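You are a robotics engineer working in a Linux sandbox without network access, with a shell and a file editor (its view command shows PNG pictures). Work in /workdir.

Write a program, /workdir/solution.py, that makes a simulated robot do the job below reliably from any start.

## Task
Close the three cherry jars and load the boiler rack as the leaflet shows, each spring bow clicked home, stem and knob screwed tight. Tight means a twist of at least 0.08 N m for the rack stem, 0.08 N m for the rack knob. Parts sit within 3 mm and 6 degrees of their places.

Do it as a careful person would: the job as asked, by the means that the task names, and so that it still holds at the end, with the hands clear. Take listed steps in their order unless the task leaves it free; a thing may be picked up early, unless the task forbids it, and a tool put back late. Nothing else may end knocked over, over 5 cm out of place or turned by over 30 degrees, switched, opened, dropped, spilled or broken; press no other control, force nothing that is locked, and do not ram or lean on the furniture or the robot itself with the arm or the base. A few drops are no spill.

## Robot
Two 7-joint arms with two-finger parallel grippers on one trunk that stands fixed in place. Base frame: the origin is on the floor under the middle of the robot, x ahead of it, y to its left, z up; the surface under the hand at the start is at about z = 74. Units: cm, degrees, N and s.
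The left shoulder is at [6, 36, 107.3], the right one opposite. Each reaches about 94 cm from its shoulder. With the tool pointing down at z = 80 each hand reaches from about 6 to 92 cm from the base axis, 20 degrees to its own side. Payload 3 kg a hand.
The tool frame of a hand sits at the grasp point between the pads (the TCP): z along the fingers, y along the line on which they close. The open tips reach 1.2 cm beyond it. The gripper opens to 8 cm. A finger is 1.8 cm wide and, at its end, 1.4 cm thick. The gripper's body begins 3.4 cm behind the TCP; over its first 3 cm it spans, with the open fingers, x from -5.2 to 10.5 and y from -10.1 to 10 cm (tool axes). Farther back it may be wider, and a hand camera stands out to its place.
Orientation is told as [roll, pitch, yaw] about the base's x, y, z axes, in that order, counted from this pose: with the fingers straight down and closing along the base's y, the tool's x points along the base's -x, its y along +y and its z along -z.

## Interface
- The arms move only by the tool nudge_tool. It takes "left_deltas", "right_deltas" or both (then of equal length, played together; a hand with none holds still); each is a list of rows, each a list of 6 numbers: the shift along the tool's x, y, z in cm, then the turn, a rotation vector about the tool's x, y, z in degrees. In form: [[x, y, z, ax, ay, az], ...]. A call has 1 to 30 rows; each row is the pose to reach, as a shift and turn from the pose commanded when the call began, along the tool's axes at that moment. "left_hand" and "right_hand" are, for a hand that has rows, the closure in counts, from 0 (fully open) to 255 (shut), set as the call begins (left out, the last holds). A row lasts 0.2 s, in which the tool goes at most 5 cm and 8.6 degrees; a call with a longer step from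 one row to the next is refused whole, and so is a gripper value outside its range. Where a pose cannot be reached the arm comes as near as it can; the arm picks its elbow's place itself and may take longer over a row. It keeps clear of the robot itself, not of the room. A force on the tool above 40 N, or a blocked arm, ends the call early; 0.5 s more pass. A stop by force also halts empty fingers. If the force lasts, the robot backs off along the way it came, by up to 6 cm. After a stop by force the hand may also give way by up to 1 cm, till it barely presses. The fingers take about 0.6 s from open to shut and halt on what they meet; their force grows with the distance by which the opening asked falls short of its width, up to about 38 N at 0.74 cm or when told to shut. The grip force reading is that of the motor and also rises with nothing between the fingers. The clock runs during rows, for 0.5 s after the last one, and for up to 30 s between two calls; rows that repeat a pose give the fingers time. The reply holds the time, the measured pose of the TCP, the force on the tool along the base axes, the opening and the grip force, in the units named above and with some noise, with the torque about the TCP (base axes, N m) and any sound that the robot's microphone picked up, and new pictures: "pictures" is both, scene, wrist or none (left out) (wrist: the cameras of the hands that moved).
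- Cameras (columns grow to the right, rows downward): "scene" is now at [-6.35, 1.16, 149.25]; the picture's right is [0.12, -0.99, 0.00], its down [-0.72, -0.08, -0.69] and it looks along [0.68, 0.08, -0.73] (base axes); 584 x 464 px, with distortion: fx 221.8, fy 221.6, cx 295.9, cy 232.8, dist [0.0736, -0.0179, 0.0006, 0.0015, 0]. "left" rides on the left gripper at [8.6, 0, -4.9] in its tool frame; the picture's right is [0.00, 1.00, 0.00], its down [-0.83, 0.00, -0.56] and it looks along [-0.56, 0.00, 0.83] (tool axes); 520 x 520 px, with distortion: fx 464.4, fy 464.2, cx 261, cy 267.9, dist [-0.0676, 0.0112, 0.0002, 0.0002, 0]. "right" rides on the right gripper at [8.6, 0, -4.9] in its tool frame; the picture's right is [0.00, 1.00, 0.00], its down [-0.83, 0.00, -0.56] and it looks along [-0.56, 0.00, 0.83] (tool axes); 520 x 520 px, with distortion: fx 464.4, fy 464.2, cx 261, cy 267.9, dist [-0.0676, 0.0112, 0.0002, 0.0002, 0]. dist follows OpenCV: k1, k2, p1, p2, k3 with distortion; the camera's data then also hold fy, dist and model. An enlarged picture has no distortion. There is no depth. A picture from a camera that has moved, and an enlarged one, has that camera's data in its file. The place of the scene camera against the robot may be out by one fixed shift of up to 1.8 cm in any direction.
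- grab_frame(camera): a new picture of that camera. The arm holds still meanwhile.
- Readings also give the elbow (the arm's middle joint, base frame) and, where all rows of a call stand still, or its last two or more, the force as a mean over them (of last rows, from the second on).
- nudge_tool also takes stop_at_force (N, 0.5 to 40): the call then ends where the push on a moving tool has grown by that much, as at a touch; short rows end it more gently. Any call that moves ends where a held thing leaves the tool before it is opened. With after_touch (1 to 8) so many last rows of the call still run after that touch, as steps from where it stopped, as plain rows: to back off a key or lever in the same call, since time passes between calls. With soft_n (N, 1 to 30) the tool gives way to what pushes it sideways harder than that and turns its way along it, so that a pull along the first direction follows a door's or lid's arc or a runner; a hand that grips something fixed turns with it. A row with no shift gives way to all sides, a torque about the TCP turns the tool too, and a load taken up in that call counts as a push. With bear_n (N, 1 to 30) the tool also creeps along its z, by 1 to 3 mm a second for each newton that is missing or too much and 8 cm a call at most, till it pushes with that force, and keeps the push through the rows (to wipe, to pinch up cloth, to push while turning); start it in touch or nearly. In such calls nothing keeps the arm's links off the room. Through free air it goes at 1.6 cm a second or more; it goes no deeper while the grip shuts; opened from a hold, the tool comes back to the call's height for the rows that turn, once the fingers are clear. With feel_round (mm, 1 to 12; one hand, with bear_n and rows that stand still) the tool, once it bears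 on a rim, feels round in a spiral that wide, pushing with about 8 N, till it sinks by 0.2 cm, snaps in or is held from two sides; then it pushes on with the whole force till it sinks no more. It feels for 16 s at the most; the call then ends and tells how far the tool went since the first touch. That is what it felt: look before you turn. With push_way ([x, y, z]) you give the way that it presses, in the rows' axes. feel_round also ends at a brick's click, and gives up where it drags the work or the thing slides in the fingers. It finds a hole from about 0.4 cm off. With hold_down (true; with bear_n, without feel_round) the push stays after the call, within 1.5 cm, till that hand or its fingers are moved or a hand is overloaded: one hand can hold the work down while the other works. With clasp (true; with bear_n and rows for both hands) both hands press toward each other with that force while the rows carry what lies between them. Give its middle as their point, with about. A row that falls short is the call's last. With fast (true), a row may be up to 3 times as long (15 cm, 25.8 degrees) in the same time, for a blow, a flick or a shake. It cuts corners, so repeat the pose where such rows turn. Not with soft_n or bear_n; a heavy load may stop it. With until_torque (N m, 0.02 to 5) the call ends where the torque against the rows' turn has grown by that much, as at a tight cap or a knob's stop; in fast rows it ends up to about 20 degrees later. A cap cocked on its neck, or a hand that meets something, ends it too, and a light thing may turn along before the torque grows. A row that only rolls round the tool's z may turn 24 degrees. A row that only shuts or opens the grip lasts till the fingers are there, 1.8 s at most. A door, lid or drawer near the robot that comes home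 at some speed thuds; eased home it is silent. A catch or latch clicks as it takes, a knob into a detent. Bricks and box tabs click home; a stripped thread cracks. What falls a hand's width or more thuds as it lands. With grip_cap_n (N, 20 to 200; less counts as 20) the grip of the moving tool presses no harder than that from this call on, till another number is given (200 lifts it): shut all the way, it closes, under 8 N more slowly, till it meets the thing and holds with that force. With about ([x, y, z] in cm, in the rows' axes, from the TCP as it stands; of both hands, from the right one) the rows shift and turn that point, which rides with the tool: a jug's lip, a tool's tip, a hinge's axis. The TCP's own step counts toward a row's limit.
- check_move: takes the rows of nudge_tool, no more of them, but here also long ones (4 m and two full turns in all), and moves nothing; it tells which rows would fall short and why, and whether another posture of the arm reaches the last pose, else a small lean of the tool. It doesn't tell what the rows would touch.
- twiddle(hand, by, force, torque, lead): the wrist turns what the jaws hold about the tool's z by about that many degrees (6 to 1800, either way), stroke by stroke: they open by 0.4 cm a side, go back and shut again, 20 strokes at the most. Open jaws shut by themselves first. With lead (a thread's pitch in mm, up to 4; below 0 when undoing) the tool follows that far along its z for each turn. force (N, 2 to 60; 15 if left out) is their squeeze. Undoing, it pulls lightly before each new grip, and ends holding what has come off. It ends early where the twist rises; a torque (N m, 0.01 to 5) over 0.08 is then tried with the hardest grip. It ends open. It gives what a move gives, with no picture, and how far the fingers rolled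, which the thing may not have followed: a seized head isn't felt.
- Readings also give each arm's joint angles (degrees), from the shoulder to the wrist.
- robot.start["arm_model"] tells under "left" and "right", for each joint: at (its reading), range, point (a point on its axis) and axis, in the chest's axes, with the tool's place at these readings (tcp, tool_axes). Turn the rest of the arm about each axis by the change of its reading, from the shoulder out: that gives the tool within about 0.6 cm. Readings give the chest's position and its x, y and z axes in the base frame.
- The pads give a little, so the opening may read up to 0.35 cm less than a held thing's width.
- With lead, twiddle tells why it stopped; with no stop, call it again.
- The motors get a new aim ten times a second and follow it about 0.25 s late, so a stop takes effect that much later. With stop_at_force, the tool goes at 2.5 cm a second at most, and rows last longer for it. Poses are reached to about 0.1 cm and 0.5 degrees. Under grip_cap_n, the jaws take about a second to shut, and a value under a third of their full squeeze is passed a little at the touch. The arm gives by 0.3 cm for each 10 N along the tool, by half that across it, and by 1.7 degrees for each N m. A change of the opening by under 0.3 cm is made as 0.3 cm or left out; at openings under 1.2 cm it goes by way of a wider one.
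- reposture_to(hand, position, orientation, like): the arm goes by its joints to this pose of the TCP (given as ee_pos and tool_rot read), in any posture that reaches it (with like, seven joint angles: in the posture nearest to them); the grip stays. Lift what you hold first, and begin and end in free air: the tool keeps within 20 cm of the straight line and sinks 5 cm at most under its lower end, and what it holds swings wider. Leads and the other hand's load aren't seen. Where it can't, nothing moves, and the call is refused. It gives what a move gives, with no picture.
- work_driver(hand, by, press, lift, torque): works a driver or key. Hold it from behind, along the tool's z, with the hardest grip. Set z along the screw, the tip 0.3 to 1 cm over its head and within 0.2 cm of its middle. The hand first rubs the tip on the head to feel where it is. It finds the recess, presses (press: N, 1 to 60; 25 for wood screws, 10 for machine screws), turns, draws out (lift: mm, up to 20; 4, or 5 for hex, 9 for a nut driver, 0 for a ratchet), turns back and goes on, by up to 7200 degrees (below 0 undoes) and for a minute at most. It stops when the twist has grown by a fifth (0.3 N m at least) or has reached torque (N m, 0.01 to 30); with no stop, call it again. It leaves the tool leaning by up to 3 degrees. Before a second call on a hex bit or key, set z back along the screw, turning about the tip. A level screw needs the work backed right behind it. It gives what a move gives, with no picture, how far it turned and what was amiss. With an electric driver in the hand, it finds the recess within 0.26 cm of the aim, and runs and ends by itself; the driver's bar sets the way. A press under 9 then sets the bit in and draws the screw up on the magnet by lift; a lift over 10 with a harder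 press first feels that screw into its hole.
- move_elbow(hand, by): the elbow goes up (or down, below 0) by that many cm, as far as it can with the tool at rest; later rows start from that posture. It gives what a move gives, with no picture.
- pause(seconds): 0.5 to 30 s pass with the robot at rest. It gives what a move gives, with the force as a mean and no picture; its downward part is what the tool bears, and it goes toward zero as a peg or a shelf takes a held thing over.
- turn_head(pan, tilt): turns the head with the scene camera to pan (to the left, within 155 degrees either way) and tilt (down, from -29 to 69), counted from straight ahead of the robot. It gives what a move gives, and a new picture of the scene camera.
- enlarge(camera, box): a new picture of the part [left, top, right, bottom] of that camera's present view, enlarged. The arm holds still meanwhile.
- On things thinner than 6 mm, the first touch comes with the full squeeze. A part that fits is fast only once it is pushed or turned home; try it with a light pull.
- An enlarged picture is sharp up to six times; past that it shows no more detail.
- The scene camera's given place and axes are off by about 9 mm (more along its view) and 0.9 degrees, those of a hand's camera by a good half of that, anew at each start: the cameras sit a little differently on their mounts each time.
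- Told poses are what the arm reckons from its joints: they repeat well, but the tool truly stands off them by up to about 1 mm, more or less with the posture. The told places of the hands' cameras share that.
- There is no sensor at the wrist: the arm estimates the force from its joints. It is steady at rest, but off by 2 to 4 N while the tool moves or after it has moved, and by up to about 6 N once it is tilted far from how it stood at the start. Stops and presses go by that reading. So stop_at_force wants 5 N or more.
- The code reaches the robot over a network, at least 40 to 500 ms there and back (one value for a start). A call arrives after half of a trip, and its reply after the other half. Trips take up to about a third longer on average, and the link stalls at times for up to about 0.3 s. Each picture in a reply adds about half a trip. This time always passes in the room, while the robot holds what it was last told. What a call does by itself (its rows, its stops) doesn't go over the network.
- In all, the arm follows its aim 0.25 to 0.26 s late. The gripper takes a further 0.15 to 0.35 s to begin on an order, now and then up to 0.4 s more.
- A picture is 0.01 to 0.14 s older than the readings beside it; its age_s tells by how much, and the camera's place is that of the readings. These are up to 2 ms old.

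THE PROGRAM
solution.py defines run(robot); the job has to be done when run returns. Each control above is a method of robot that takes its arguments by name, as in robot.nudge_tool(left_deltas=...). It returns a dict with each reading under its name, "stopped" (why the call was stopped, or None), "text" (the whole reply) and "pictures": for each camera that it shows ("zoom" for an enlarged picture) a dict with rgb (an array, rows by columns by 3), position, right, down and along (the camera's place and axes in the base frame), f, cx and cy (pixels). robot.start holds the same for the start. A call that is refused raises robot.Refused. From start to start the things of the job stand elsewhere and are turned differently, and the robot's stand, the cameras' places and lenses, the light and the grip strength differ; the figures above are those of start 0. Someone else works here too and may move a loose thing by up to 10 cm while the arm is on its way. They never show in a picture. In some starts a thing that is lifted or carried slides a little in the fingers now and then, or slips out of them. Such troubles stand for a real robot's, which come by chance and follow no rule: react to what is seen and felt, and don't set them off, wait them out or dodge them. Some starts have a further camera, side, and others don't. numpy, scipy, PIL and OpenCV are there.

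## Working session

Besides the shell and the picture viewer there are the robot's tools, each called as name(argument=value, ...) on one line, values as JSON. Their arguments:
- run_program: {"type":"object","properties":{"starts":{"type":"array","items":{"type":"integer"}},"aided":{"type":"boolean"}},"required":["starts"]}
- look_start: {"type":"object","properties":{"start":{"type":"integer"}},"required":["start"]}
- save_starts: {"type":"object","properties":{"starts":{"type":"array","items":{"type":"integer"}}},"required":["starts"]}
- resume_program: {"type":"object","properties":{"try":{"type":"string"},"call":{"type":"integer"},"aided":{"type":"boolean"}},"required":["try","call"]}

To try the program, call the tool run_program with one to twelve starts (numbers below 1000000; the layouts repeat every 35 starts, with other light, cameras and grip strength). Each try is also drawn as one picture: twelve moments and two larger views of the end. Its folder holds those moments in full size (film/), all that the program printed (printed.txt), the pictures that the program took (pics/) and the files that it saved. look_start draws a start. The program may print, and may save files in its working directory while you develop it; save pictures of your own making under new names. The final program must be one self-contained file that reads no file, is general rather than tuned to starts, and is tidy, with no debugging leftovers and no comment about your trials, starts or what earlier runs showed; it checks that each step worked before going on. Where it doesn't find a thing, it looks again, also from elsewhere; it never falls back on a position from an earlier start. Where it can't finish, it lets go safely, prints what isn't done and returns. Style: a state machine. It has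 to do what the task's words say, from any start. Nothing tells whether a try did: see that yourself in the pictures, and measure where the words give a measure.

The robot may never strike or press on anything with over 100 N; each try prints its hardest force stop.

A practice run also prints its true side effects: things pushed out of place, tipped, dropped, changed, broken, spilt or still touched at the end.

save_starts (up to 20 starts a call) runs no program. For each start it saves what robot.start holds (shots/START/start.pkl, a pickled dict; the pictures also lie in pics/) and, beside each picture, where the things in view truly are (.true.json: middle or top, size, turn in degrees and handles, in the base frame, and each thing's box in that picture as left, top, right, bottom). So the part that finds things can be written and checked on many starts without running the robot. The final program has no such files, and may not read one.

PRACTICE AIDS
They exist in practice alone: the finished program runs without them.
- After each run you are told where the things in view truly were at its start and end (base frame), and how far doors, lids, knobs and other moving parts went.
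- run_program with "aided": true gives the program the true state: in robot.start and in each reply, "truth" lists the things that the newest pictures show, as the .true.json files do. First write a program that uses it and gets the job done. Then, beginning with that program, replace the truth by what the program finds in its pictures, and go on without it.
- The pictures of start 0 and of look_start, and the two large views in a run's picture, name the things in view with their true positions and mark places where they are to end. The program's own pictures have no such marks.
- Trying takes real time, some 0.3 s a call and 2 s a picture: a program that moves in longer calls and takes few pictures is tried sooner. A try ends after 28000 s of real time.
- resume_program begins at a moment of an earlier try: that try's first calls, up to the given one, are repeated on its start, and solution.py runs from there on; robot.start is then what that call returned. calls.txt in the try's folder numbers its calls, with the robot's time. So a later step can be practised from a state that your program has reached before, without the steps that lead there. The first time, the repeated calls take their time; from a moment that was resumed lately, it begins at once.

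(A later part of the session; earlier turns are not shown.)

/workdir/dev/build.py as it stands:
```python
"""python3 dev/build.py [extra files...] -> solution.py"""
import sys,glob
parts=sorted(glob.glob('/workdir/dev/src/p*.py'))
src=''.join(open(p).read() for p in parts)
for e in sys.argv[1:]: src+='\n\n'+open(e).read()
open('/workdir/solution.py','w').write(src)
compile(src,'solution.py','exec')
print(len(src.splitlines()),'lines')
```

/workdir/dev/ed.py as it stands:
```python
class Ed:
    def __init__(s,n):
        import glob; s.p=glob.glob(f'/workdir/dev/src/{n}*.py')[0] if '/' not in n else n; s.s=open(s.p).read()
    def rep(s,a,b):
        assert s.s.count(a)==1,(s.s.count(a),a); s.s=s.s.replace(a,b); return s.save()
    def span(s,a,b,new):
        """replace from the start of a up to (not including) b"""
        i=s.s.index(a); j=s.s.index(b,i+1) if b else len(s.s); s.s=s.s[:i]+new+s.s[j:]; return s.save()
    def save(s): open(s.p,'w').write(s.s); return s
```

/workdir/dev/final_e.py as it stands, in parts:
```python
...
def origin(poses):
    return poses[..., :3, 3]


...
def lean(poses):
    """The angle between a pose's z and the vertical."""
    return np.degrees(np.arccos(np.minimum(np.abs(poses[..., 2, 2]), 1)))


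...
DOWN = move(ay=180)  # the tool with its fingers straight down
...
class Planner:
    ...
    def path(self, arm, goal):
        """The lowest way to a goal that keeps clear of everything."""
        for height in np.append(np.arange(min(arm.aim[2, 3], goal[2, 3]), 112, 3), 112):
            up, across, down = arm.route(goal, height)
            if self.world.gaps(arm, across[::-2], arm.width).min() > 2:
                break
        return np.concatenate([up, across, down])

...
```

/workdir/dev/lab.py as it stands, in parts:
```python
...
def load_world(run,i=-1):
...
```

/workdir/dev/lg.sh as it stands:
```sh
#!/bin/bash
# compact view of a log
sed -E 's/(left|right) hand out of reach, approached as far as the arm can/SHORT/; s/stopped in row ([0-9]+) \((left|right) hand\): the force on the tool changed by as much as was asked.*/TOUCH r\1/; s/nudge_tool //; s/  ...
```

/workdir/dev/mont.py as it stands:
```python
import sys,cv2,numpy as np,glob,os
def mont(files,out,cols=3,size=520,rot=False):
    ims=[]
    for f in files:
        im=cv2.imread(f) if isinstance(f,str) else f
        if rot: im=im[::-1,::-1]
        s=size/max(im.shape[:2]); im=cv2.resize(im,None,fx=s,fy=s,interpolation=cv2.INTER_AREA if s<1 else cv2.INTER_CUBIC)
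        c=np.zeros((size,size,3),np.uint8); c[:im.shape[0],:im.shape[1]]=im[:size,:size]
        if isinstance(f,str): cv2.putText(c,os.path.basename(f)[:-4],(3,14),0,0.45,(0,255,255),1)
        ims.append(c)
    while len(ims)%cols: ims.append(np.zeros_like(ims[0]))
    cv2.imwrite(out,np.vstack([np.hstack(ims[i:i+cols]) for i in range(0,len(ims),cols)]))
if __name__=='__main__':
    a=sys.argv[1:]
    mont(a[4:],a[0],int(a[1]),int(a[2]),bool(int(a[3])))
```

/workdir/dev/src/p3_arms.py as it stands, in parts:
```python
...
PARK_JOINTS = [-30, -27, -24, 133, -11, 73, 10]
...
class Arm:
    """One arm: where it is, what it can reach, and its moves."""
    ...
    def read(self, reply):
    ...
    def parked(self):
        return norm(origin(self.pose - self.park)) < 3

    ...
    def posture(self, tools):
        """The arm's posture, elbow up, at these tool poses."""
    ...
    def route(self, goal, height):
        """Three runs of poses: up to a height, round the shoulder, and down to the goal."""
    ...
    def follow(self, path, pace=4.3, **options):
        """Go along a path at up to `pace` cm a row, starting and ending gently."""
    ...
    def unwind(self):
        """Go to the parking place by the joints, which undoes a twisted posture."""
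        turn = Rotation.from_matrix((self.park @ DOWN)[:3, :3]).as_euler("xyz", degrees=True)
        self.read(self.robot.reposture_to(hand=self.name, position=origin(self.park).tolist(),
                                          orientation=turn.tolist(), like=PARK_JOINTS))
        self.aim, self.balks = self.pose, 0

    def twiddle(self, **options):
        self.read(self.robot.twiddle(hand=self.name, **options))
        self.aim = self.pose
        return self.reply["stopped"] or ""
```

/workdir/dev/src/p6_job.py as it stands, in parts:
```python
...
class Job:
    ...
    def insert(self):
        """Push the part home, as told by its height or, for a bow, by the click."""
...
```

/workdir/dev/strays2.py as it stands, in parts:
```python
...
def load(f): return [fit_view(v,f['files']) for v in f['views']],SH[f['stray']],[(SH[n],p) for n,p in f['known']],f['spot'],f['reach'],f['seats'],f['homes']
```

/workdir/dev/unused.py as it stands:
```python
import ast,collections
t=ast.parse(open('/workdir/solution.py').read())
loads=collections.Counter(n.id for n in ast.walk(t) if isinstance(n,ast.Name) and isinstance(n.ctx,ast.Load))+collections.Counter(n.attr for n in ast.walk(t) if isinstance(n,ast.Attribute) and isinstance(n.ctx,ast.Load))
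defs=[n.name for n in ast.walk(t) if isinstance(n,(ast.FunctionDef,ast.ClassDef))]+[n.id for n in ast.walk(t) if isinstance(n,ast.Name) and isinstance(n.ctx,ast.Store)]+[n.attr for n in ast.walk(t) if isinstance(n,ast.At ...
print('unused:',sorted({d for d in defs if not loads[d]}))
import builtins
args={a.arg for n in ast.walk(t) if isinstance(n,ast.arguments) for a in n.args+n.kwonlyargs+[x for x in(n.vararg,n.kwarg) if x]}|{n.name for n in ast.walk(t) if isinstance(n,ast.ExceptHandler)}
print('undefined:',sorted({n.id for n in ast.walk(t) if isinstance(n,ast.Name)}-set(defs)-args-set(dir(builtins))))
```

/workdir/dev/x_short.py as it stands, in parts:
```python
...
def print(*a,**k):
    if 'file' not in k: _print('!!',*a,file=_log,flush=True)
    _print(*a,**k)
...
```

```bash
cd /workdir; dev/lg.sh runs/046_start145355/log.txt | tail -48 | cut -c1-250; cat > /tmp/a0.py <<'E'
exec(open('/workdir/dev/lab.py').read())
run='046_start145355'
C=pickle.load(open(f'runs/{run}/calls.pkl','rb'))
W,arms=load_world(run); a=arms[0]
for n,k,st,r in C['calls']:
    if 112<=n<=186:
        last=a.pose; lj=a.joints; a.read(r); p=a.posture(a.pose)
        if norm(lj-a.joints)>3: print(n,k[:6],st,origin(a.pose).round(),'lean %.0f'%lean(a.pose),'q',a.joints.round(),'span %.0f roll %.0f bend %.0f'%(p.span,p.roll+a.mid_roll,p.bend),'elbow off',(p.elbow-r['left_elbow']).round())
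E
python3 /tmp/a0.py
```

```text
 [162] elbow left off [-10.09 -15.61 7.7] roll -30 -> [-6.79 -10.56 3.21] -21 moved [-.01 -.03 .01 .1 .1 0.]
 [164] left p=[47.73, -9.05, 85.64] F=[-2.6, -1.9, -2.4] w=7.04 q=[163.6, -93.4, -88.6, 104.7, -91.3, 94.5, -59.4] {'SHORT': 'row 1 (row 1: joint 1 at its end (1 is at the shoulder); short by .7 cm and 3.0 degr
!! locate: the left arm fell short
[164] t=399.9 recover
[166] t=404.0 choose
 PLAN ring at [48.5 -14.85 76.4] left cost=2.8 tilt=0 roll=-87 i=0 
[166] t=404.0 locate
 [167] move_elbow left p=[47.63, -9.15, 92.6] F=[-.7, -.6, -.3] w=7.99 q=[163.6, -73.7, -92.7, 104.3, -73.2, 85.9, -61.1] {'SHORT': 'row 1'}
 [167] elbow left off [-18.85 -15.26 20.22] roll -40 -> [-18.29 -15.07 17.73] -39 moved [-.12 -.02 0. .1 0. 0.]
 [168] left p=[47.65, -9.2, 92.3] F=[.4, -1.1, -.7] w=7.99 q=[163.7, -75.5, -91.9, 104.2, -74.8, 87.0, -61.8] {'SHORT': 'row 1 (row 1: joint 1 at its end (1 is at the shoulder); short by 1.3 cm and 4.0 degrees)
!! locate: the left arm fell short
[168] t=409.3 recover
[170] t=413.1 choose
 PLAN ring at [48.5 -14.85 76.4] left cost=2.8 tilt=0 roll=-87 i=0 
[170] t=413.1 locate
 [171] move_elbow left p=[47.64, -9.21, 99.3] F=[-1.6, -1.4, -2.6] w=7.99 q=[163.6, -59.6, -94.0, 102.3, -59.4, 82.9, -66.5] {'SHORT': 'row 1'}
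 [171] elbow left off [-19.33 -13.02 17.45] roll -38 -> [-17.23 -12.51 12.35] -34 moved [-.01 -0. .01 -0. -0. 0.]
 [172] left p=[47.22, -9.75, 97.29] F=[.1, .5, -.1] w=7.99 q=[163.9, -66.3, -92.0, 103.1, -66.0, 84.9, -68.4] {'SHORT': 'row 2 (row 2: joint 1 at its end (1 is at the shoulder); short by 2.9 cm and 6.0 degrees)
!! locate: the left arm fell short
[172] t=418.2 recover
[174] t=422.0 choose
 PLAN ring at [48.5 -14.85 76.4] left cost=2.8 tilt=0 roll=-87 i=0 
[174] t=422.0 locate
 [175] move_elbow left p=[47.17, -9.69, 104.27] F=[-1.5, -1.7, -1.1] w=7.99 q=[163.6, -49.9, -95.0, 100.5, -49.8, 81.2, -75.1] {'SHORT': 'row 1'}
 [175] elbow left off [-18.4 -11.36 13.5] roll -35 -> [-15.49 -10.68 8.97] -30 moved [-.06 -.04 -.01 -.3 -.1 .1]
 [176] left p=[47.19, -9.86, 103.12] F=[-1.1, -1.2, -2.8] w=7.99 q=[163.8, -55.6, -92.4, 100.6, -55.4, 83.8, -74.0] {'SHORT': 'row 1 (row 1: joint 1 at its end (1 is at the shoulder); short by 2.2 cm and 3.0 de
!! locate: the left arm fell short
[176] t=427.0 recover
[177] t=433.3 choose
 PLAN ring at [48.5 -14.85 76.4] left cost=3.5 tilt=0 roll=-87 i=0 
[177] t=433.3 locate
 [181] ring ok sup=.83/.84 sh=.96 mv[-.11 -.2 -.03] err=[-.01 -.11 -.03] dyaw=.1 tilt=.0/0
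 [183] ring ok sup=.82/.82 sh=.87 mv[-.04 -.01 -.04] err=[-.05 -.12 -.07] dyaw=.1 tilt=.0/0
[183] t=448.2 grasp
[188] t=457.9 carry
 [190] held ring ok sup=.75/.74 sh=.94 mv[-.02 .02 -.06] err=[.05 -.06 -.07] dyaw=-.5 tilt=1.3/1
 [190] rack ok sup=.71/.71 sh=.27 mv[.05 -.01 -0.] err=[.07 -.06 .05] dyaw=-.1 tilt=.0/0
 [190] jar ok sup=.56/.56 sh=.79 mv[.03 .01 -0.] err=[-.02 -.09 -0.] tilt=.0/0
 [193] held ring ok sup=.73/.73 sh=.94 mv[0. -0. -.01] err=[.03 -.09 -.03] dyaw=-.0 tilt=.2/0
 [193] rack ok sup=.65/.65 sh=.22 mv[.01 .04 -0.] err=[.08 -.02 .05] dyaw=-.2 tilt=.0/0
 [193] jar ok sup=.55/.55 sh=.81 mv[0. 0. -0.] err=[-.01 -.05 -0.] tilt=.0/0
[194] t=471.0 insert
[195] t=473.4 release
[197] t=476.5 check
 [199] rack ok sup=.74/.74 sh=.24 mv[-.01 -.01 -0.] err=[.07 -.03 .05] dyaw=-.1 tilt=.0/0
 [199] ring ok sup=.76/.76 sh=1.00 mv[0. -.02 -.04] err=[-.03 -.08 -.04] dyaw=-.5 tilt=.2/0
!! Not in place: 2 x ring, 3 x lid, 3 x bow, 1 x stem, 1 x knob, 1 x thermometer.
cpu 128.070514419
112 nudge_ release [ 28.  72. 114.] lean 0 q [ -7. -35. -42. 132. -23.  76.  20.] span 44 roll 0 bend 72 elbow off [10. -9.  3.]
117 nudge_ locate [ 45.  58. 102.] lean 6 q [ 34. -24. -61. 137. -22.  63. -62.] span 41 roll -80 bend 60 elbow off [  5. -10.   2.]
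118 nudge_ locate [53. 37. 91.] lean 12 q [ 102.  -32. -103.  132.  -34.   58. -135.] span 43 roll -162 bend 50 elbow off [  0. -16.   5.]
119 nudge_ locate [53. 35. 90.] lean 12 q [ 105.  -34. -105.  132.  -36.   57. -140.] span 43 roll -168 bend 49 elbow off [  0. -17.   5.]
121 nudge_ locate [53. 35. 85.] lean 12 q [ 112.  -38. -114.  132.  -42.   53. -136.] span 43 roll -169 bend 43 elbow off [  1. -18.   6.]
125 nudge_ grasp [53. 36. 80.] lean 12 q [ 118.  -43. -122.  130.  -47.   49. -134.] span 43 roll -170 bend 37 elbow off [  1. -18.   6.]
127 nudge_ grasp [53. 35. 85.] lean 12 q [ 112.  -38. -114.  132.  -41.   53. -137.] span 43 roll -169 bend 43 elbow off [  1. -17.   6.]
128 move_e carry [53. 35. 85.] lean 12 q [ 152.  -17. -153.  134.   -7.   43. -160.] span 43 roll -169 bend 43 elbow off [-0. -4.  0.]
129 nudge_ carry [63.  7. 86.] lean 12 q [ 155.  -50. -124.  106.  -38.   49.  -67.] span 55 roll -101 bend 43 elbow off [ -6. -15.   6.]
132 nudge_ carry [63.  6. 83.] lean 11 q [ 156.  -54. -125.  104.  -43.   49.  -64.] span 55 roll -101 bend 41 elbow off [ -6. -16.   7.]
135 nudge_ insert [63.  6. 81.] lean 11 q [ 156.  -59. -124.  103.  -48.   48.  -62.] span 56 roll -102 bend 38 elbow off [ -6. -17.   8.]
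137 nudge_ release [63.  6. 86.] lean 11 q [ 153.  -55. -120.  104.  -45.   52.  -63.] span 55 roll -101 bend 43 elbow off [ -7. -17.   8.]
138 nudge_ check [63.  6. 90.] lean 11 q [ 150.  -52. -116.  104.  -43.   56.  -64.] span 55 roll -99 bend 47 elbow off [ -7. -16.   8.]
140 move_e locate [63.  6. 90.] lean 11 q [ 163.  -38. -134.  106.  -21.   48.  -76.] span 55 roll -99 bend 47 elbow off [ -5. -10.   3.]
141 nudge_ locate [44. 38. 93.] lean 11 q [ 126.   16. -126.  151.   16.   51.  -21.] span 34 roll -9 bend 50 elbow off [-0.  7.  1.]
142 nudge_ locate [42. 39. 90.] lean 12 q [ 121.   13. -123.  154.   15.   46.  -15.] span 32 roll -3 bend 45 elbow off [-1.  6.  1.]
144 nudge_ locate [42. 39. 85.] lean 12 q [ 111.   -4. -117.  155.   -8.   36.    2.] span 32 roll -3 bend 36 elbow off [-0. -2.  0.]
148 nudge_ grasp [42. 39. 80.] lean 12 q [ 123.  -17. -133.  153.  -29.   30.   17.] span 32 roll -2 bend 27 elbow off [ 1. -8.  1.]
150 nudge_ grasp [42. 39. 85.] lean 12 q [ 111.   -3. -116.  155.   -6.   36.    0.] span 32 roll -3 bend 36 elbow off [-0. -2.  0.]
151 nudge_ carry [53.  6. 86.] lean 12 q [ 157.  -45. -119.  113.  -44.   65.   22.] span 51 roll -6 bend 52 elbow off [ -9. -14.   6.]
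154 nudge_ carry [53.  7. 83.] lean 12 q [ 157.  -50. -120.  113.  -50.   64.   25.] span 51 roll -5 bend 49 elbow off [ -9. -16.   7.]
157 nudge_ insert [53.  7. 81.] lean 12 q [ 156.  -54. -120.  112.  -55.   64.   28.] span 51 roll -5 bend 46 elbow off [ -9. -17.   8.]
159 nudge_ release [53.  7. 86.] lean 12 q [ 153.  -50. -114.  113.  -51.   68.   26.] span 51 roll -5 bend 51 elbow off [-10. -16.   8.]
160 nudge_ check [53.  7. 90.] lean 12 q [ 151.  -48. -110.  113.  -48.   71.   25.] span 51 roll -5 bend 56 elbow off [-10. -16.   8.]
162 move_e locate [53.  7. 90.] lean 12 q [ 161.  -34. -124.  115.  -32.   62.   16.] span 51 roll -5 bend 56 elbow off [ -7. -11.   3.]
163 nudge_ locate [48. -9. 86.] lean 3 q [164. -82. -96. 105. -82.  85. -58.] span 54 roll -98 bend 44 elbow off [-17. -17.  20.]
164 nudge_ locate [48. -9. 86.] lean 3 q [164. -93. -89. 105. -91.  94. -59.] span 54 roll -100 bend 43 elbow off [-17. -18.  25.]
166 nudge_ recover [48. -9. 93.] lean 3 q [164. -79. -89. 104. -78.  91. -60.] span 54 roll -100 bend 51 elbow off [-19. -15.  20.]
167 move_e locate [48. -9. 93.] lean 3 q [164. -74. -93. 104. -73.  86. -61.] span 54 roll -100 bend 51 elbow off [-18. -15.  18.]
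170 nudge_ recover [48. -9. 99.] lean 3 q [164. -72. -86. 101. -70.  92. -63.] span 55 roll -101 bend 59 elbow off [-19. -13.  17.]
171 move_e locate [48. -9. 99.] lean 3 q [164. -60. -94. 102. -59.  83. -66.] span 55 roll -101 bend 59 elbow off [-17. -13.  12.]
172 nudge_ locate [ 47. -10.  97.] lean 2 q [164. -66. -92. 103. -66.  85. -68.] span 55 roll -105 bend 56 elbow off [-18. -13.  15.]
174 nudge_ recover [ 47. -10. 104.] lean 2 q [164. -62. -87.  99. -61.  90. -70.] span 57 roll -105 bend 65 elbow off [-18. -11.  13.]
175 move_e locate [ 47. -10. 104.] lean 2 q [164. -50. -95. 100. -50.  81. -75.] span 57 roll -105 bend 65 elbow off [-15. -11.   9.]
176 nudge_ locate [ 47. -10. 103.] lean 2 q [164. -56. -92. 101. -55.  84. -74.] span 56 roll -107 bend 63 elbow off [-17. -11.  11.]
177 repost recover [ 28.  72. 114.] lean 0 q [-30. -28. -24. 133. -11.  72.  10.] span 43 roll 0 bend 72 elbow off [ 5. -4.  1.]
178 nudge_ locate [ 57.  45. 101.] lean 0 q [  2.  -2. -12. 130.  -0.  52. -58.] span 45 roll -58 bend 53 elbow off [-0. -0.  0.]
179 nudge_ locate [53. -2. 88.] lean 0 q [  26.   26.   14.  115.   -9.   41. -110.] span 52 roll -116 bend 41 elbow off [-2. -2.  0.]
180 nudge_ locate [ 44. -15.  84.] lean 0 q [  33.   35.   20.  107.  -17.   41. -121.] span 55 roll -132 bend 40 elbow off [-4. -3.  1.]
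182 nudge_ locate [ 44. -15.  79.] lean 0 q [  35.   40.   18.  106.  -20.   36. -119.] span 55 roll -132 bend 34 elbow off [-5. -3.  1.]
186 nudge_ grasp [ 44. -15.  77.] lean 1 q [  36.   44.   18.  105.  -21.   35. -119.] span 56 roll -132 bend 34 elbow off [-5. -3.  1.]
```

```bash
cd /workdir; cat > /tmp/flip.py <<'E'
exec(open('/workdir/dev/lab.py').read())
trips=[]
for d in sorted(glob.glob('runs/04[0136]_start*')+glob.glob('runs/03[678]_start*')):
    try: C=pickle.load(open(d+'/calls.pkl','rb'))
    except Exception as e: continue
    class R: start=C['start']
    for name in ('left','right'):
        a=Arm(R,name); cur=None; at=None
        for n,k,st,r in C['calls']:
            a.read(r)
            if a.parked():
                if cur: trips.append(cur); cur=None
                at=(a.joints.copy(),k)
            elif at is not None:
                if cur is None: cur=dict(run=d[5:],n=n,arm=name,q=at[0],k=at[1],q1=0,q3=0,first=None)
                cur['q1']=max(cur['q1'],abs(a.joints[0])); cur['q3']=max(cur['q3'],abs(a.joints[2]))
                if cur['first'] is None and abs(a.joints[2])>90: cur['first']=(n-cur['n'],st,origin(a.pose).round(),a.joints.round()[:3])
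        if cur: trips.append(cur)
dev=np.array([np.abs(t['q']-PARK_JOINTS)[:5].max() for t in trips]); fl=np.array([t['q3']>90 for t in trips])
print(len(trips))
for lo,hi in ((0,3),(3,8),(8,12),(12,16),(16,20),(20,30),(30,61),(61,999)):
    m=(dev>=lo)&(dev<hi); print(lo,hi,m.sum(),fl[m].sum())
for t,dv in zip(trips,dev):
    if t['q3']>90: print(t['run'],t['n'],t['arm'],t['q'].round()[:3],'dev %.0f'%dv,'max q1 %.0f q3 %.0f'%(t['q1'],t['q3']),t['first'])
E
python3 /tmp/flip.py | cut -c1-200 | tail -60
```

```text
480
0 3 156 23
3 8 148 5
8 12 43 5
12 16 28 2
16 20 34 2
20 30 48 3
30 61 23 11
61 999 0 0
036_start141 97 right [-16. -31. -35.] dev 14 max q1 163 q3 163 (26, 'seek', array([ 57., -25., 107.]), array([ 113.,   18., -106.]))
036_start142 390 left [-29. -27. -25.] dev 1 max q1 149 q3 153 (42, 'hand_over', array([44.,  2., 96.]), array([-57.,  36.,  92.]))
036_start142 59 right [ -6. -35. -43.] dev 24 max q1 163 q3 151 (0, 'locate', array([ 58., -69., 100.]), array([  82.,  -25., -111.]))
036_start142 257 right [-38. -26. -17.] dev 8 max q1 150 q3 158 (93, 'hand_over', array([44., -2., 96.]), array([-56.,  36.,  92.]))
036_start142 378 right [-31. -28. -23.] dev 1 max q1 149 q3 148 (22, 'hand_over', array([ 44.,  -9., 103.]), array([-80.,  57., 101.]))
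036_start148 359 right [-88. -28.  25.] dev 58 max q1 151 q3 151 (9, 'hand_over', array([40., -2., 96.]), array([-61.,  41.,  94.]))
036_start148 399 right [-30. -27. -24.] dev 0 max q1 150 q3 146 (8, 'hand_over', array([40., -2., 96.]), array([-67.,  15., 104.]))
036_start150 459 right [-62. -25.   3.] dev 32 max q1 149 q3 140 (20, 'hand_over', array([ 48.,  -9., 103.]), array([-76.,  56.,  97.]))
036_start150 522 right [-32. -27. -23.] dev 2 max q1 150 q3 143 (32, 'hand_over', array([ 48.,  -9., 103.]), array([-86.,  29., 112.]))
036_start153 332 right [-61. -25.   3.] dev 31 max q1 149 q3 136 (21, 'hand_over', array([ 48.,  -9., 103.]), array([-75.,  59.,  97.]))
036_start153 374 right [-30. -27. -24.] dev 0 max q1 149 q3 140 (22, 'hand_over', array([ 48.,  -9., 103.]), array([-90.,  24., 116.]))
036_start74 173 right [-29. -28. -25.] dev 1 max q1 149 q3 145 (107, 'hand_over', array([ 48.,  -9., 103.]), array([-87.,  28., 112.]))
037_start141 343 right [-38. -26. -17.] dev 8 max q1 151 q3 140 (20, 'hand_over', array([ 48.,  -9., 103.]), array([-76.,  55.,  98.]))
037_start141 425 right [-79. -26.  18.] dev 49 max q1 151 q3 134 (20, 'hand_over', array([ 48., -10., 103.]), array([-76.,  69.,  93.]))
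037_start150 322 right [-66. -25.   6.] dev 36 max q1 149 q3 132 (20, 'hand_over', array([ 48.,  -9., 103.]), array([-75.,  58.,  97.]))
037_start150 362 right [-30. -27. -24.] dev 0 max q1 150 q3 144 (21, 'hand_over', array([ 48.,  -9., 103.]), array([-77.,  50.,  99.]))
037_start154 296 right [-30. -28. -24.] dev 0 max q1 150 q3 143 (21, 'hand_over', array([ 48.,  -9., 103.]), array([-77.,  50., 100.]))
037_start154 337 right [-30. -27. -23.] dev 1 max q1 149 q3 141 (20, 'hand_over', array([ 48.,  -9., 103.]), array([-82.,  35., 107.]))
037_start156 304 right [-36. -26. -19.] dev 6 max q1 150 q3 135 (21, 'hand_over', array([ 48.,  -9., 103.]), array([-78.,  46., 101.]))
037_start156 343 right [-31. -27. -23.] dev 1 max q1 149 q3 154 (21, 'hand_over', array([ 48.,  -9., 103.]), array([-82.,  35., 107.]))
037_start156 382 right [-31. -27. -23.] dev 1 max q1 150 q3 141 (22, 'hand_over', array([ 48.,  -9., 103.]), array([-80.,  42., 104.]))
037_start157 356 right [-47. -25. -10.] dev 17 max q1 150 q3 141 (20, 'hand_over', array([ 48.,  -9., 103.]), array([-83.,  33., 109.]))
037_start158 370 right [-74. -26.  14.] dev 44 max q1 150 q3 160 (12, 'carry', array([52., -4., 94.]), array([-78., -25., 109.]))
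037_start178 382 right [-38. -26. -17.] dev 8 max q1 150 q3 136 (21, 'hand_over', array([ 48.,  -9., 103.]), array([-78.,  48., 100.]))
037_start5 369 right [-31. -27. -24.] dev 1 max q1 150 q3 146 (22, 'hand_over', array([ 48.,  -9., 103.]), array([-90.,  24., 117.]))
037_start5 408 right [-31. -27. -23.] dev 1 max q1 149 q3 136 (21, 'hand_over', array([ 48.,  -9., 103.]), array([-77.,  49., 100.]))
038_start177 518 right [-75. -26.  15.] dev 45 max q1 104 q3 146 (12, 'carry', array([47.,  4., 94.]), array([-71., -27., 110.]))
038_start179 560 right [-80. -26.  19.] dev 50 max q1 150 q3 135 (20, 'hand_over', array([ 48.,  -9., 103.]), array([-74.,  62.,  96.]))
038_start182 646 left [-30. -27. -24.] dev 0 max q1 150 q3 144 (21, 'hand_over', array([ 48.,   9., 103.]), array([-89.,  25., 115.]))
038_start183 719 left [-80. -26.  19.] dev 50 max q1 149 q3 145 (39, 'hand_over', array([ 42.,  -7., 105.]), array([-54.,  13.,  99.]))
038_start183 503 right [-40. -26. -16.] dev 10 max q1 150 q3 148 (8, 'hand_over', array([40., -2., 96.]), array([-61.,  40.,  94.]))
038_start188 434 right [-27. -28. -27.] dev 3 max q1 149 q3 148 (42, 'hand_over', array([ 48.,  -9., 103.]), array([-83.,  33., 109.]))
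038_start188 494 right [-30. -27. -23.] dev 1 max q1 149 q3 140 (21, 'hand_over', array([ 48.,  -9., 103.]), array([-82.,  37., 106.]))
038_start188 535 right [-31. -27. -24.] dev 1 max q1 150 q3 141 (22, 'hand_over', array([ 48.,  -9., 103.]), array([-90.,  24., 116.]))
038_start189 609 left [-37. -26. -18.] dev 7 max q1 148 q3 158 (71, 'hand_over', array([ 44.,  -2., 100.]), array([-53.,  35.,  94.]))
038_start189 162 right [-32. -27. -23.] dev 2 max q1 148 q3 154 (22, 'hand_over', array([ 44.,  -5., 106.]), array([-79.,  45., 109.]))
038_start189 233 right [-30. -27. -23.] dev 1 max q1 148 q3 158 (10, 'hand_over', array([44.,  2., 99.]), array([-52.,  26.,  96.]))
038_start189 461 right [-40. -26. -16.] dev 10 max q1 150 q3 153 (67, 'hand_over', array([44., -2., 96.]), array([-57.,  31.,  94.]))
038_start189 558 right [-30. -28. -24.] dev 0 max q1 149 q3 157 (21, 'hand_over', array([ 44.,  -9., 103.]), array([-82.,  52., 104.]))
038_start189 599 right [-31. -27. -24.] dev 1 max q1 149 q3 152 (8, 'hand_over', array([44., -2., 96.]), array([-56.,  32.,  94.]))
038_start189 752 right [-14. -32. -37.] dev 16 max q1 164 q3 131 (0, 'hand_over', array([ 44., -19.,  97.]), array([  93.,  -46., -100.]))
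038_start192 230 right [-16. -31. -35.] dev 14 max q1 105 q3 115 (26, 'locate', array([ 43., -67., 110.]), array([  63.,   36., -115.]))
038_start192 531 right [-60. -25.   1.] dev 30 max q1 150 q3 140 (21, 'hand_over', array([ 48.,  -9., 103.]), array([-74.,  65.,  96.]))
041_start215 259 right [-62. -25.   4.] dev 32 max q1 148 q3 143 (27, 'hand_over', array([ 48.,   0., 112.]), array([-66.,  42., 107.]))
041_start224 208 right [-38. -26. -17.] dev 8 max q1 148 q3 148 (21, 'hand_over', array([ 48.,  -2., 110.]), array([-67.,  49., 104.]))
043_start101 324 right [-70. -25.  10.] dev 40 max q1 150 q3 132 (21, 'hand_over', array([ 48.,  -9., 103.]), array([-74.,  64.,  96.]))
043_start101 452 right [-33. -27. -22.] dev 3 max q1 148 q3 147 (21, 'hand_over', array([ 48.,   0., 112.]), array([-68.,  39., 108.]))
043_start27 346 right [-31. -27. -23.] dev 1 max q1 150 q3 141 (20, 'hand_over', array([ 48.,  -9., 103.]), array([-84.,  32., 110.]))
043_start65 415 left [-32. -27. -22.] dev 2 max q1 149 q3 135 (43, 'hand_over', array([ 48.,   9., 103.]), array([-77.,  52.,  99.]))
043_start65 449 right [-40. -26. -16.] dev 10 max q1 150 q3 144 (48, 'hand_over', array([ 48.,  -9., 103.]), array([-88.,  25., 114.]))
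046_start145355 117 left [ -8. -35. -42.] dev 22 max q1 164 q3 153 (1, 'locate', array([53., 37., 91.]), array([ 102.,  -32., -103.]))
```

```bash
cd /workdir; python3 - <<'E'
exec(open('/tmp/flip.py').read().split("print(len(trips))")[0])
first={}
for t,dv in zip(trips,dev): first.setdefault((t['run'],t['arm']),(round(dv),t['q'][0].round()))
print(sorted(first.values(),key=lambda v:v[1]))
print([ (t['q'].round()) for t in trips if t['k']=='reposture_to'][:40:4])
E
python3 - <<'E'
import sys; sys.path.insert(0,'/workdir/dev')
from ed import Ed
Ed('p6').rep('''            if np.abs(arm.joints - PARK_JOINTS)[:5].max() > 60:
                arm.unwind()
''','''            arm.unwind(beyond=10)
''').rep('''                arm.follow(np.concatenate(arm.route(arm.park, 110)))
''','''                arm.follow(np.concatenate(arm.route(arm.park, 110)))
                arm.unwind(beyond=10)
''')
Ed('p3').span('    def unwind(self):','    def twiddle(','''    def unwind(self, beyond=0):
        """Go to the parking posture by the joints, if one of them is so many degrees off it.

        This undoes a twist of the arm, which would grow on its next moves till a joint ends.
        """
        if np.abs(self.joints - PARK_JOINTS)[:5].max() > beyond:
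            turn = Rotation.from_matrix((self.park @ DOWN)[:3, :3]).as_euler("xyz", degrees=True)
            self.read(self.robot.reposture_to(hand=self.name, position=origin(self.park).tolist(),
                                              orientation=turn.tolist(), like=PARK_JOINTS))
            self.aim, self.balks = self.pose, 0

''')
E
grep -n "def unwind" -A18 dev/src/p3_arms.py; grep -n "unwind" dev/src/p6_job.py
```

```text
[(18, np.float64(-48.0)), (16, np.float64(-46.0)), (8, np.float64(-38.0)), (6, np.float64(-36.0)), (4, np.float64(-34.0)), (3, np.float64(-33.0)), (3, np.float64(-33.0)), (2, np.float64(-32.0)), (2, np.float64(-32.0)), (2, np.float64(-32.0)), (1, np.float64(-31.0)), (1, np.float64(-31.0)), (1, np.float64(-31.0)), (1, np.float64(-31.0)), (0, np.float64(-30.0)), (1, np.float64(-30.0)), (1, np.float64(-29.0)), (1, np.float64(-29.0)), (1, np.float64(-29.0)), (1, np.float64(-29.0)), (1, np.float64(-29.0)), (1, np.float64(-29.0)), (1, np.float64(-29.0)), (1, np.float64(-29.0)), (1, np.float64(-29.0)), (1, np.float64(-29.0)), (1, np.float64(-29.0)), (2, np.float64(-28.0)), (2, np.float64(-28.0)), (2, np.float64(-28.0)), (2, np.float64(-28.0)), (2, np.float64(-28.0)), (2, np.float64(-28.0)), (3, np.float64(-27.0)), (3, np.float64(-27.0)), (3, np.float64(-27.0)), (3, np.float64(-27.0)), (3, np.float64(-27.0)), (3, np.float64(-27.0)), (3, np.float64(-27.0)), (4, np.float64(-26.0)), (4, np.float64(-26.0)), (4, np.float64(-26.0)), (4, np.float64(-26.0)), (4, np.float64(-26.0)), (4, np.float64(-26.0)), (4, np.float64(-26.0)), (4, np.float64(-26.0)), (4, np.float64(-26.0)), (4, np.float64(-26.0)), (4, np.float64(-26.0)), (4, np.float64(-26.0)), (4, np.float64(-26.0)), (4, np.float64(-26.0)), (5, np.float64(-25.0)), (5, np.float64(-25.0)), (5, np.float64(-25.0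)), (5, np.float64(-25.0)), (5, np.float64(-25.0)), (5, np.float64(-25.0)), (5, np.float64(-25.0)), (6, np.float64(-24.0)), (6, np.float64(-24.0)), (6, np.float64(-24.0)), (8, np.float64(-22.0)), (8, np.float64(-22.0)), (8, np.float64(-22.0)), (9, np.float64(-21.0)), (9, np.float64(-21.0)), (10, np.float64(-20.0)), (12, np.float64(-18.0)), (12, np.float64(-18.0)), (15, np.float64(-15.0)), (15, np.float64(-15.0))]
[array([-30., -27., -24., 133., -11.,  73.,  10.]), array([-30., -28., -24., 133., -11.,  72.,  10.])]
194:    def unwind(self, beyond=0):
195-        """Go to the parking posture by the joints, if one of them is so many degrees off it.
196-
197-        This undoes a twist of the arm, which would grow on its next moves till a joint ends.
198-        """
199-        if np.abs(self.joints - PARK_JOINTS)[:5].max() > beyond:
200-            turn = Rotation.from_matrix((self.park @ DOWN)[:3, :3]).as_euler("xyz", degrees=True)
201-            self.read(self.robot.reposture_to(hand=self.name, position=origin(self.park).tolist(),
202-                                              orientation=turn.tolist(), like=PARK_JOINTS))
203-            self.aim, self.balks = self.pose, 0
204-
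205-    def twiddle(self, **options):
206-        self.read(self.robot.twiddle(hand=self.name, **options))
207-        self.aim = self.pose
208-        return self.reply["stopped"] or ""
92:            arm.unwind(beyond=10)
146:                arm.unwind(beyond=10)
483:                arm.unwind()
```

```bash
cd /workdir; python3 - <<'E'
import sys; sys.path.insert(0,'/workdir/dev')
from ed import Ed
Ed('p0').rep('from functools import cache\n','from contextlib import suppress\nfrom functools import cache\n')
Ed('p3').span('        if np.abs(self.joints - PARK_JOINTS)[:5].max() > beyond:','    def twiddle(','''        if np.abs(self.joints - PARK_JOINTS)[:5].max() <= beyond:
            return
        turn = Rotation.from_matrix((self.park @ DOWN)[:3, :3]).as_euler("xyz", degrees=True)
        with suppress(self.robot.Refused):
            self.read(self.robot.reposture_to(hand=self.name, position=origin(self.park).tolist(),
                                              orientation=turn.tolist(), like=PARK_JOINTS))
            self.aim, self.balks = self.pose, 0

''')
Ed('p6').rep('''        """Decide what comes next."""
''','''        """Decide what comes next."""
        if self.planner.table is None:
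            return self.survey
''')
E
python3 dev/unused.py; python3 dev/build.py; awk 'length>100' solution.py | wc -l; python3 -c "import solution; print('ok')"; grep -c "Spy\|pickle" solution.py; cp solution.py dev/final_f.py; diff dev/final_e.py dev/final_f.py
```

```text
unused: ['_', '__getattr__', 'pic', 'sys']
undefined: []
2245 lines
0
ok
0
6a7
> from contextlib import suppress
891c892
<         self.balks = 0        # how many moves in a row have fallen short
---
>         self.balks = 0        # how many moves have fallen short since the arm was last unwound
1003c1004
<         self.balks = self.balks + 1 if short else 0
---
>         self.balks += short
1053,1054c1054,1060
<     def unwind(self):
<         """Go to the parking place by the joints, which undoes a twisted posture."""
---
>     def unwind(self, beyond=0):
>         """Go to the parking posture by the joints, if one of them is so many degrees off it.
> 
>         This undoes a twist of the arm, which would grow on its next moves till a joint ends.
>         """
>         if np.abs(self.joints - PARK_JOINTS)[:5].max() <= beyond:
>             return
1056,1058c1062,1065
<         self.read(self.robot.reposture_to(hand=self.name, position=origin(self.park).tolist(),
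<                                           orientation=turn.tolist(), like=PARK_JOINTS))
<         self.aim, self.balks = self.pose, 0
---
>         with suppress(self.robot.Refused):
>             self.read(self.robot.reposture_to(hand=self.name, position=origin(self.park).tolist(),
>                                               orientation=turn.tolist(), like=PARK_JOINTS))
>             self.aim, self.balks = self.pose, 0
1810,1811c1817
<             if np.abs(arm.joints - PARK_JOINTS)[:5].max() > 60:
<                 arm.unwind()
---
>             arm.unwind(beyond=10)
1864a1871
>                 arm.unwind(beyond=10)
1972a1980,1981
>         if self.planner.table is None:
>             return self.survey
2200c2209
<             if arm.balks > 2:
---
>             if arm.balks > (1 if arm.aim[2, 3] > TABLE_Z + 24 else 3):
```

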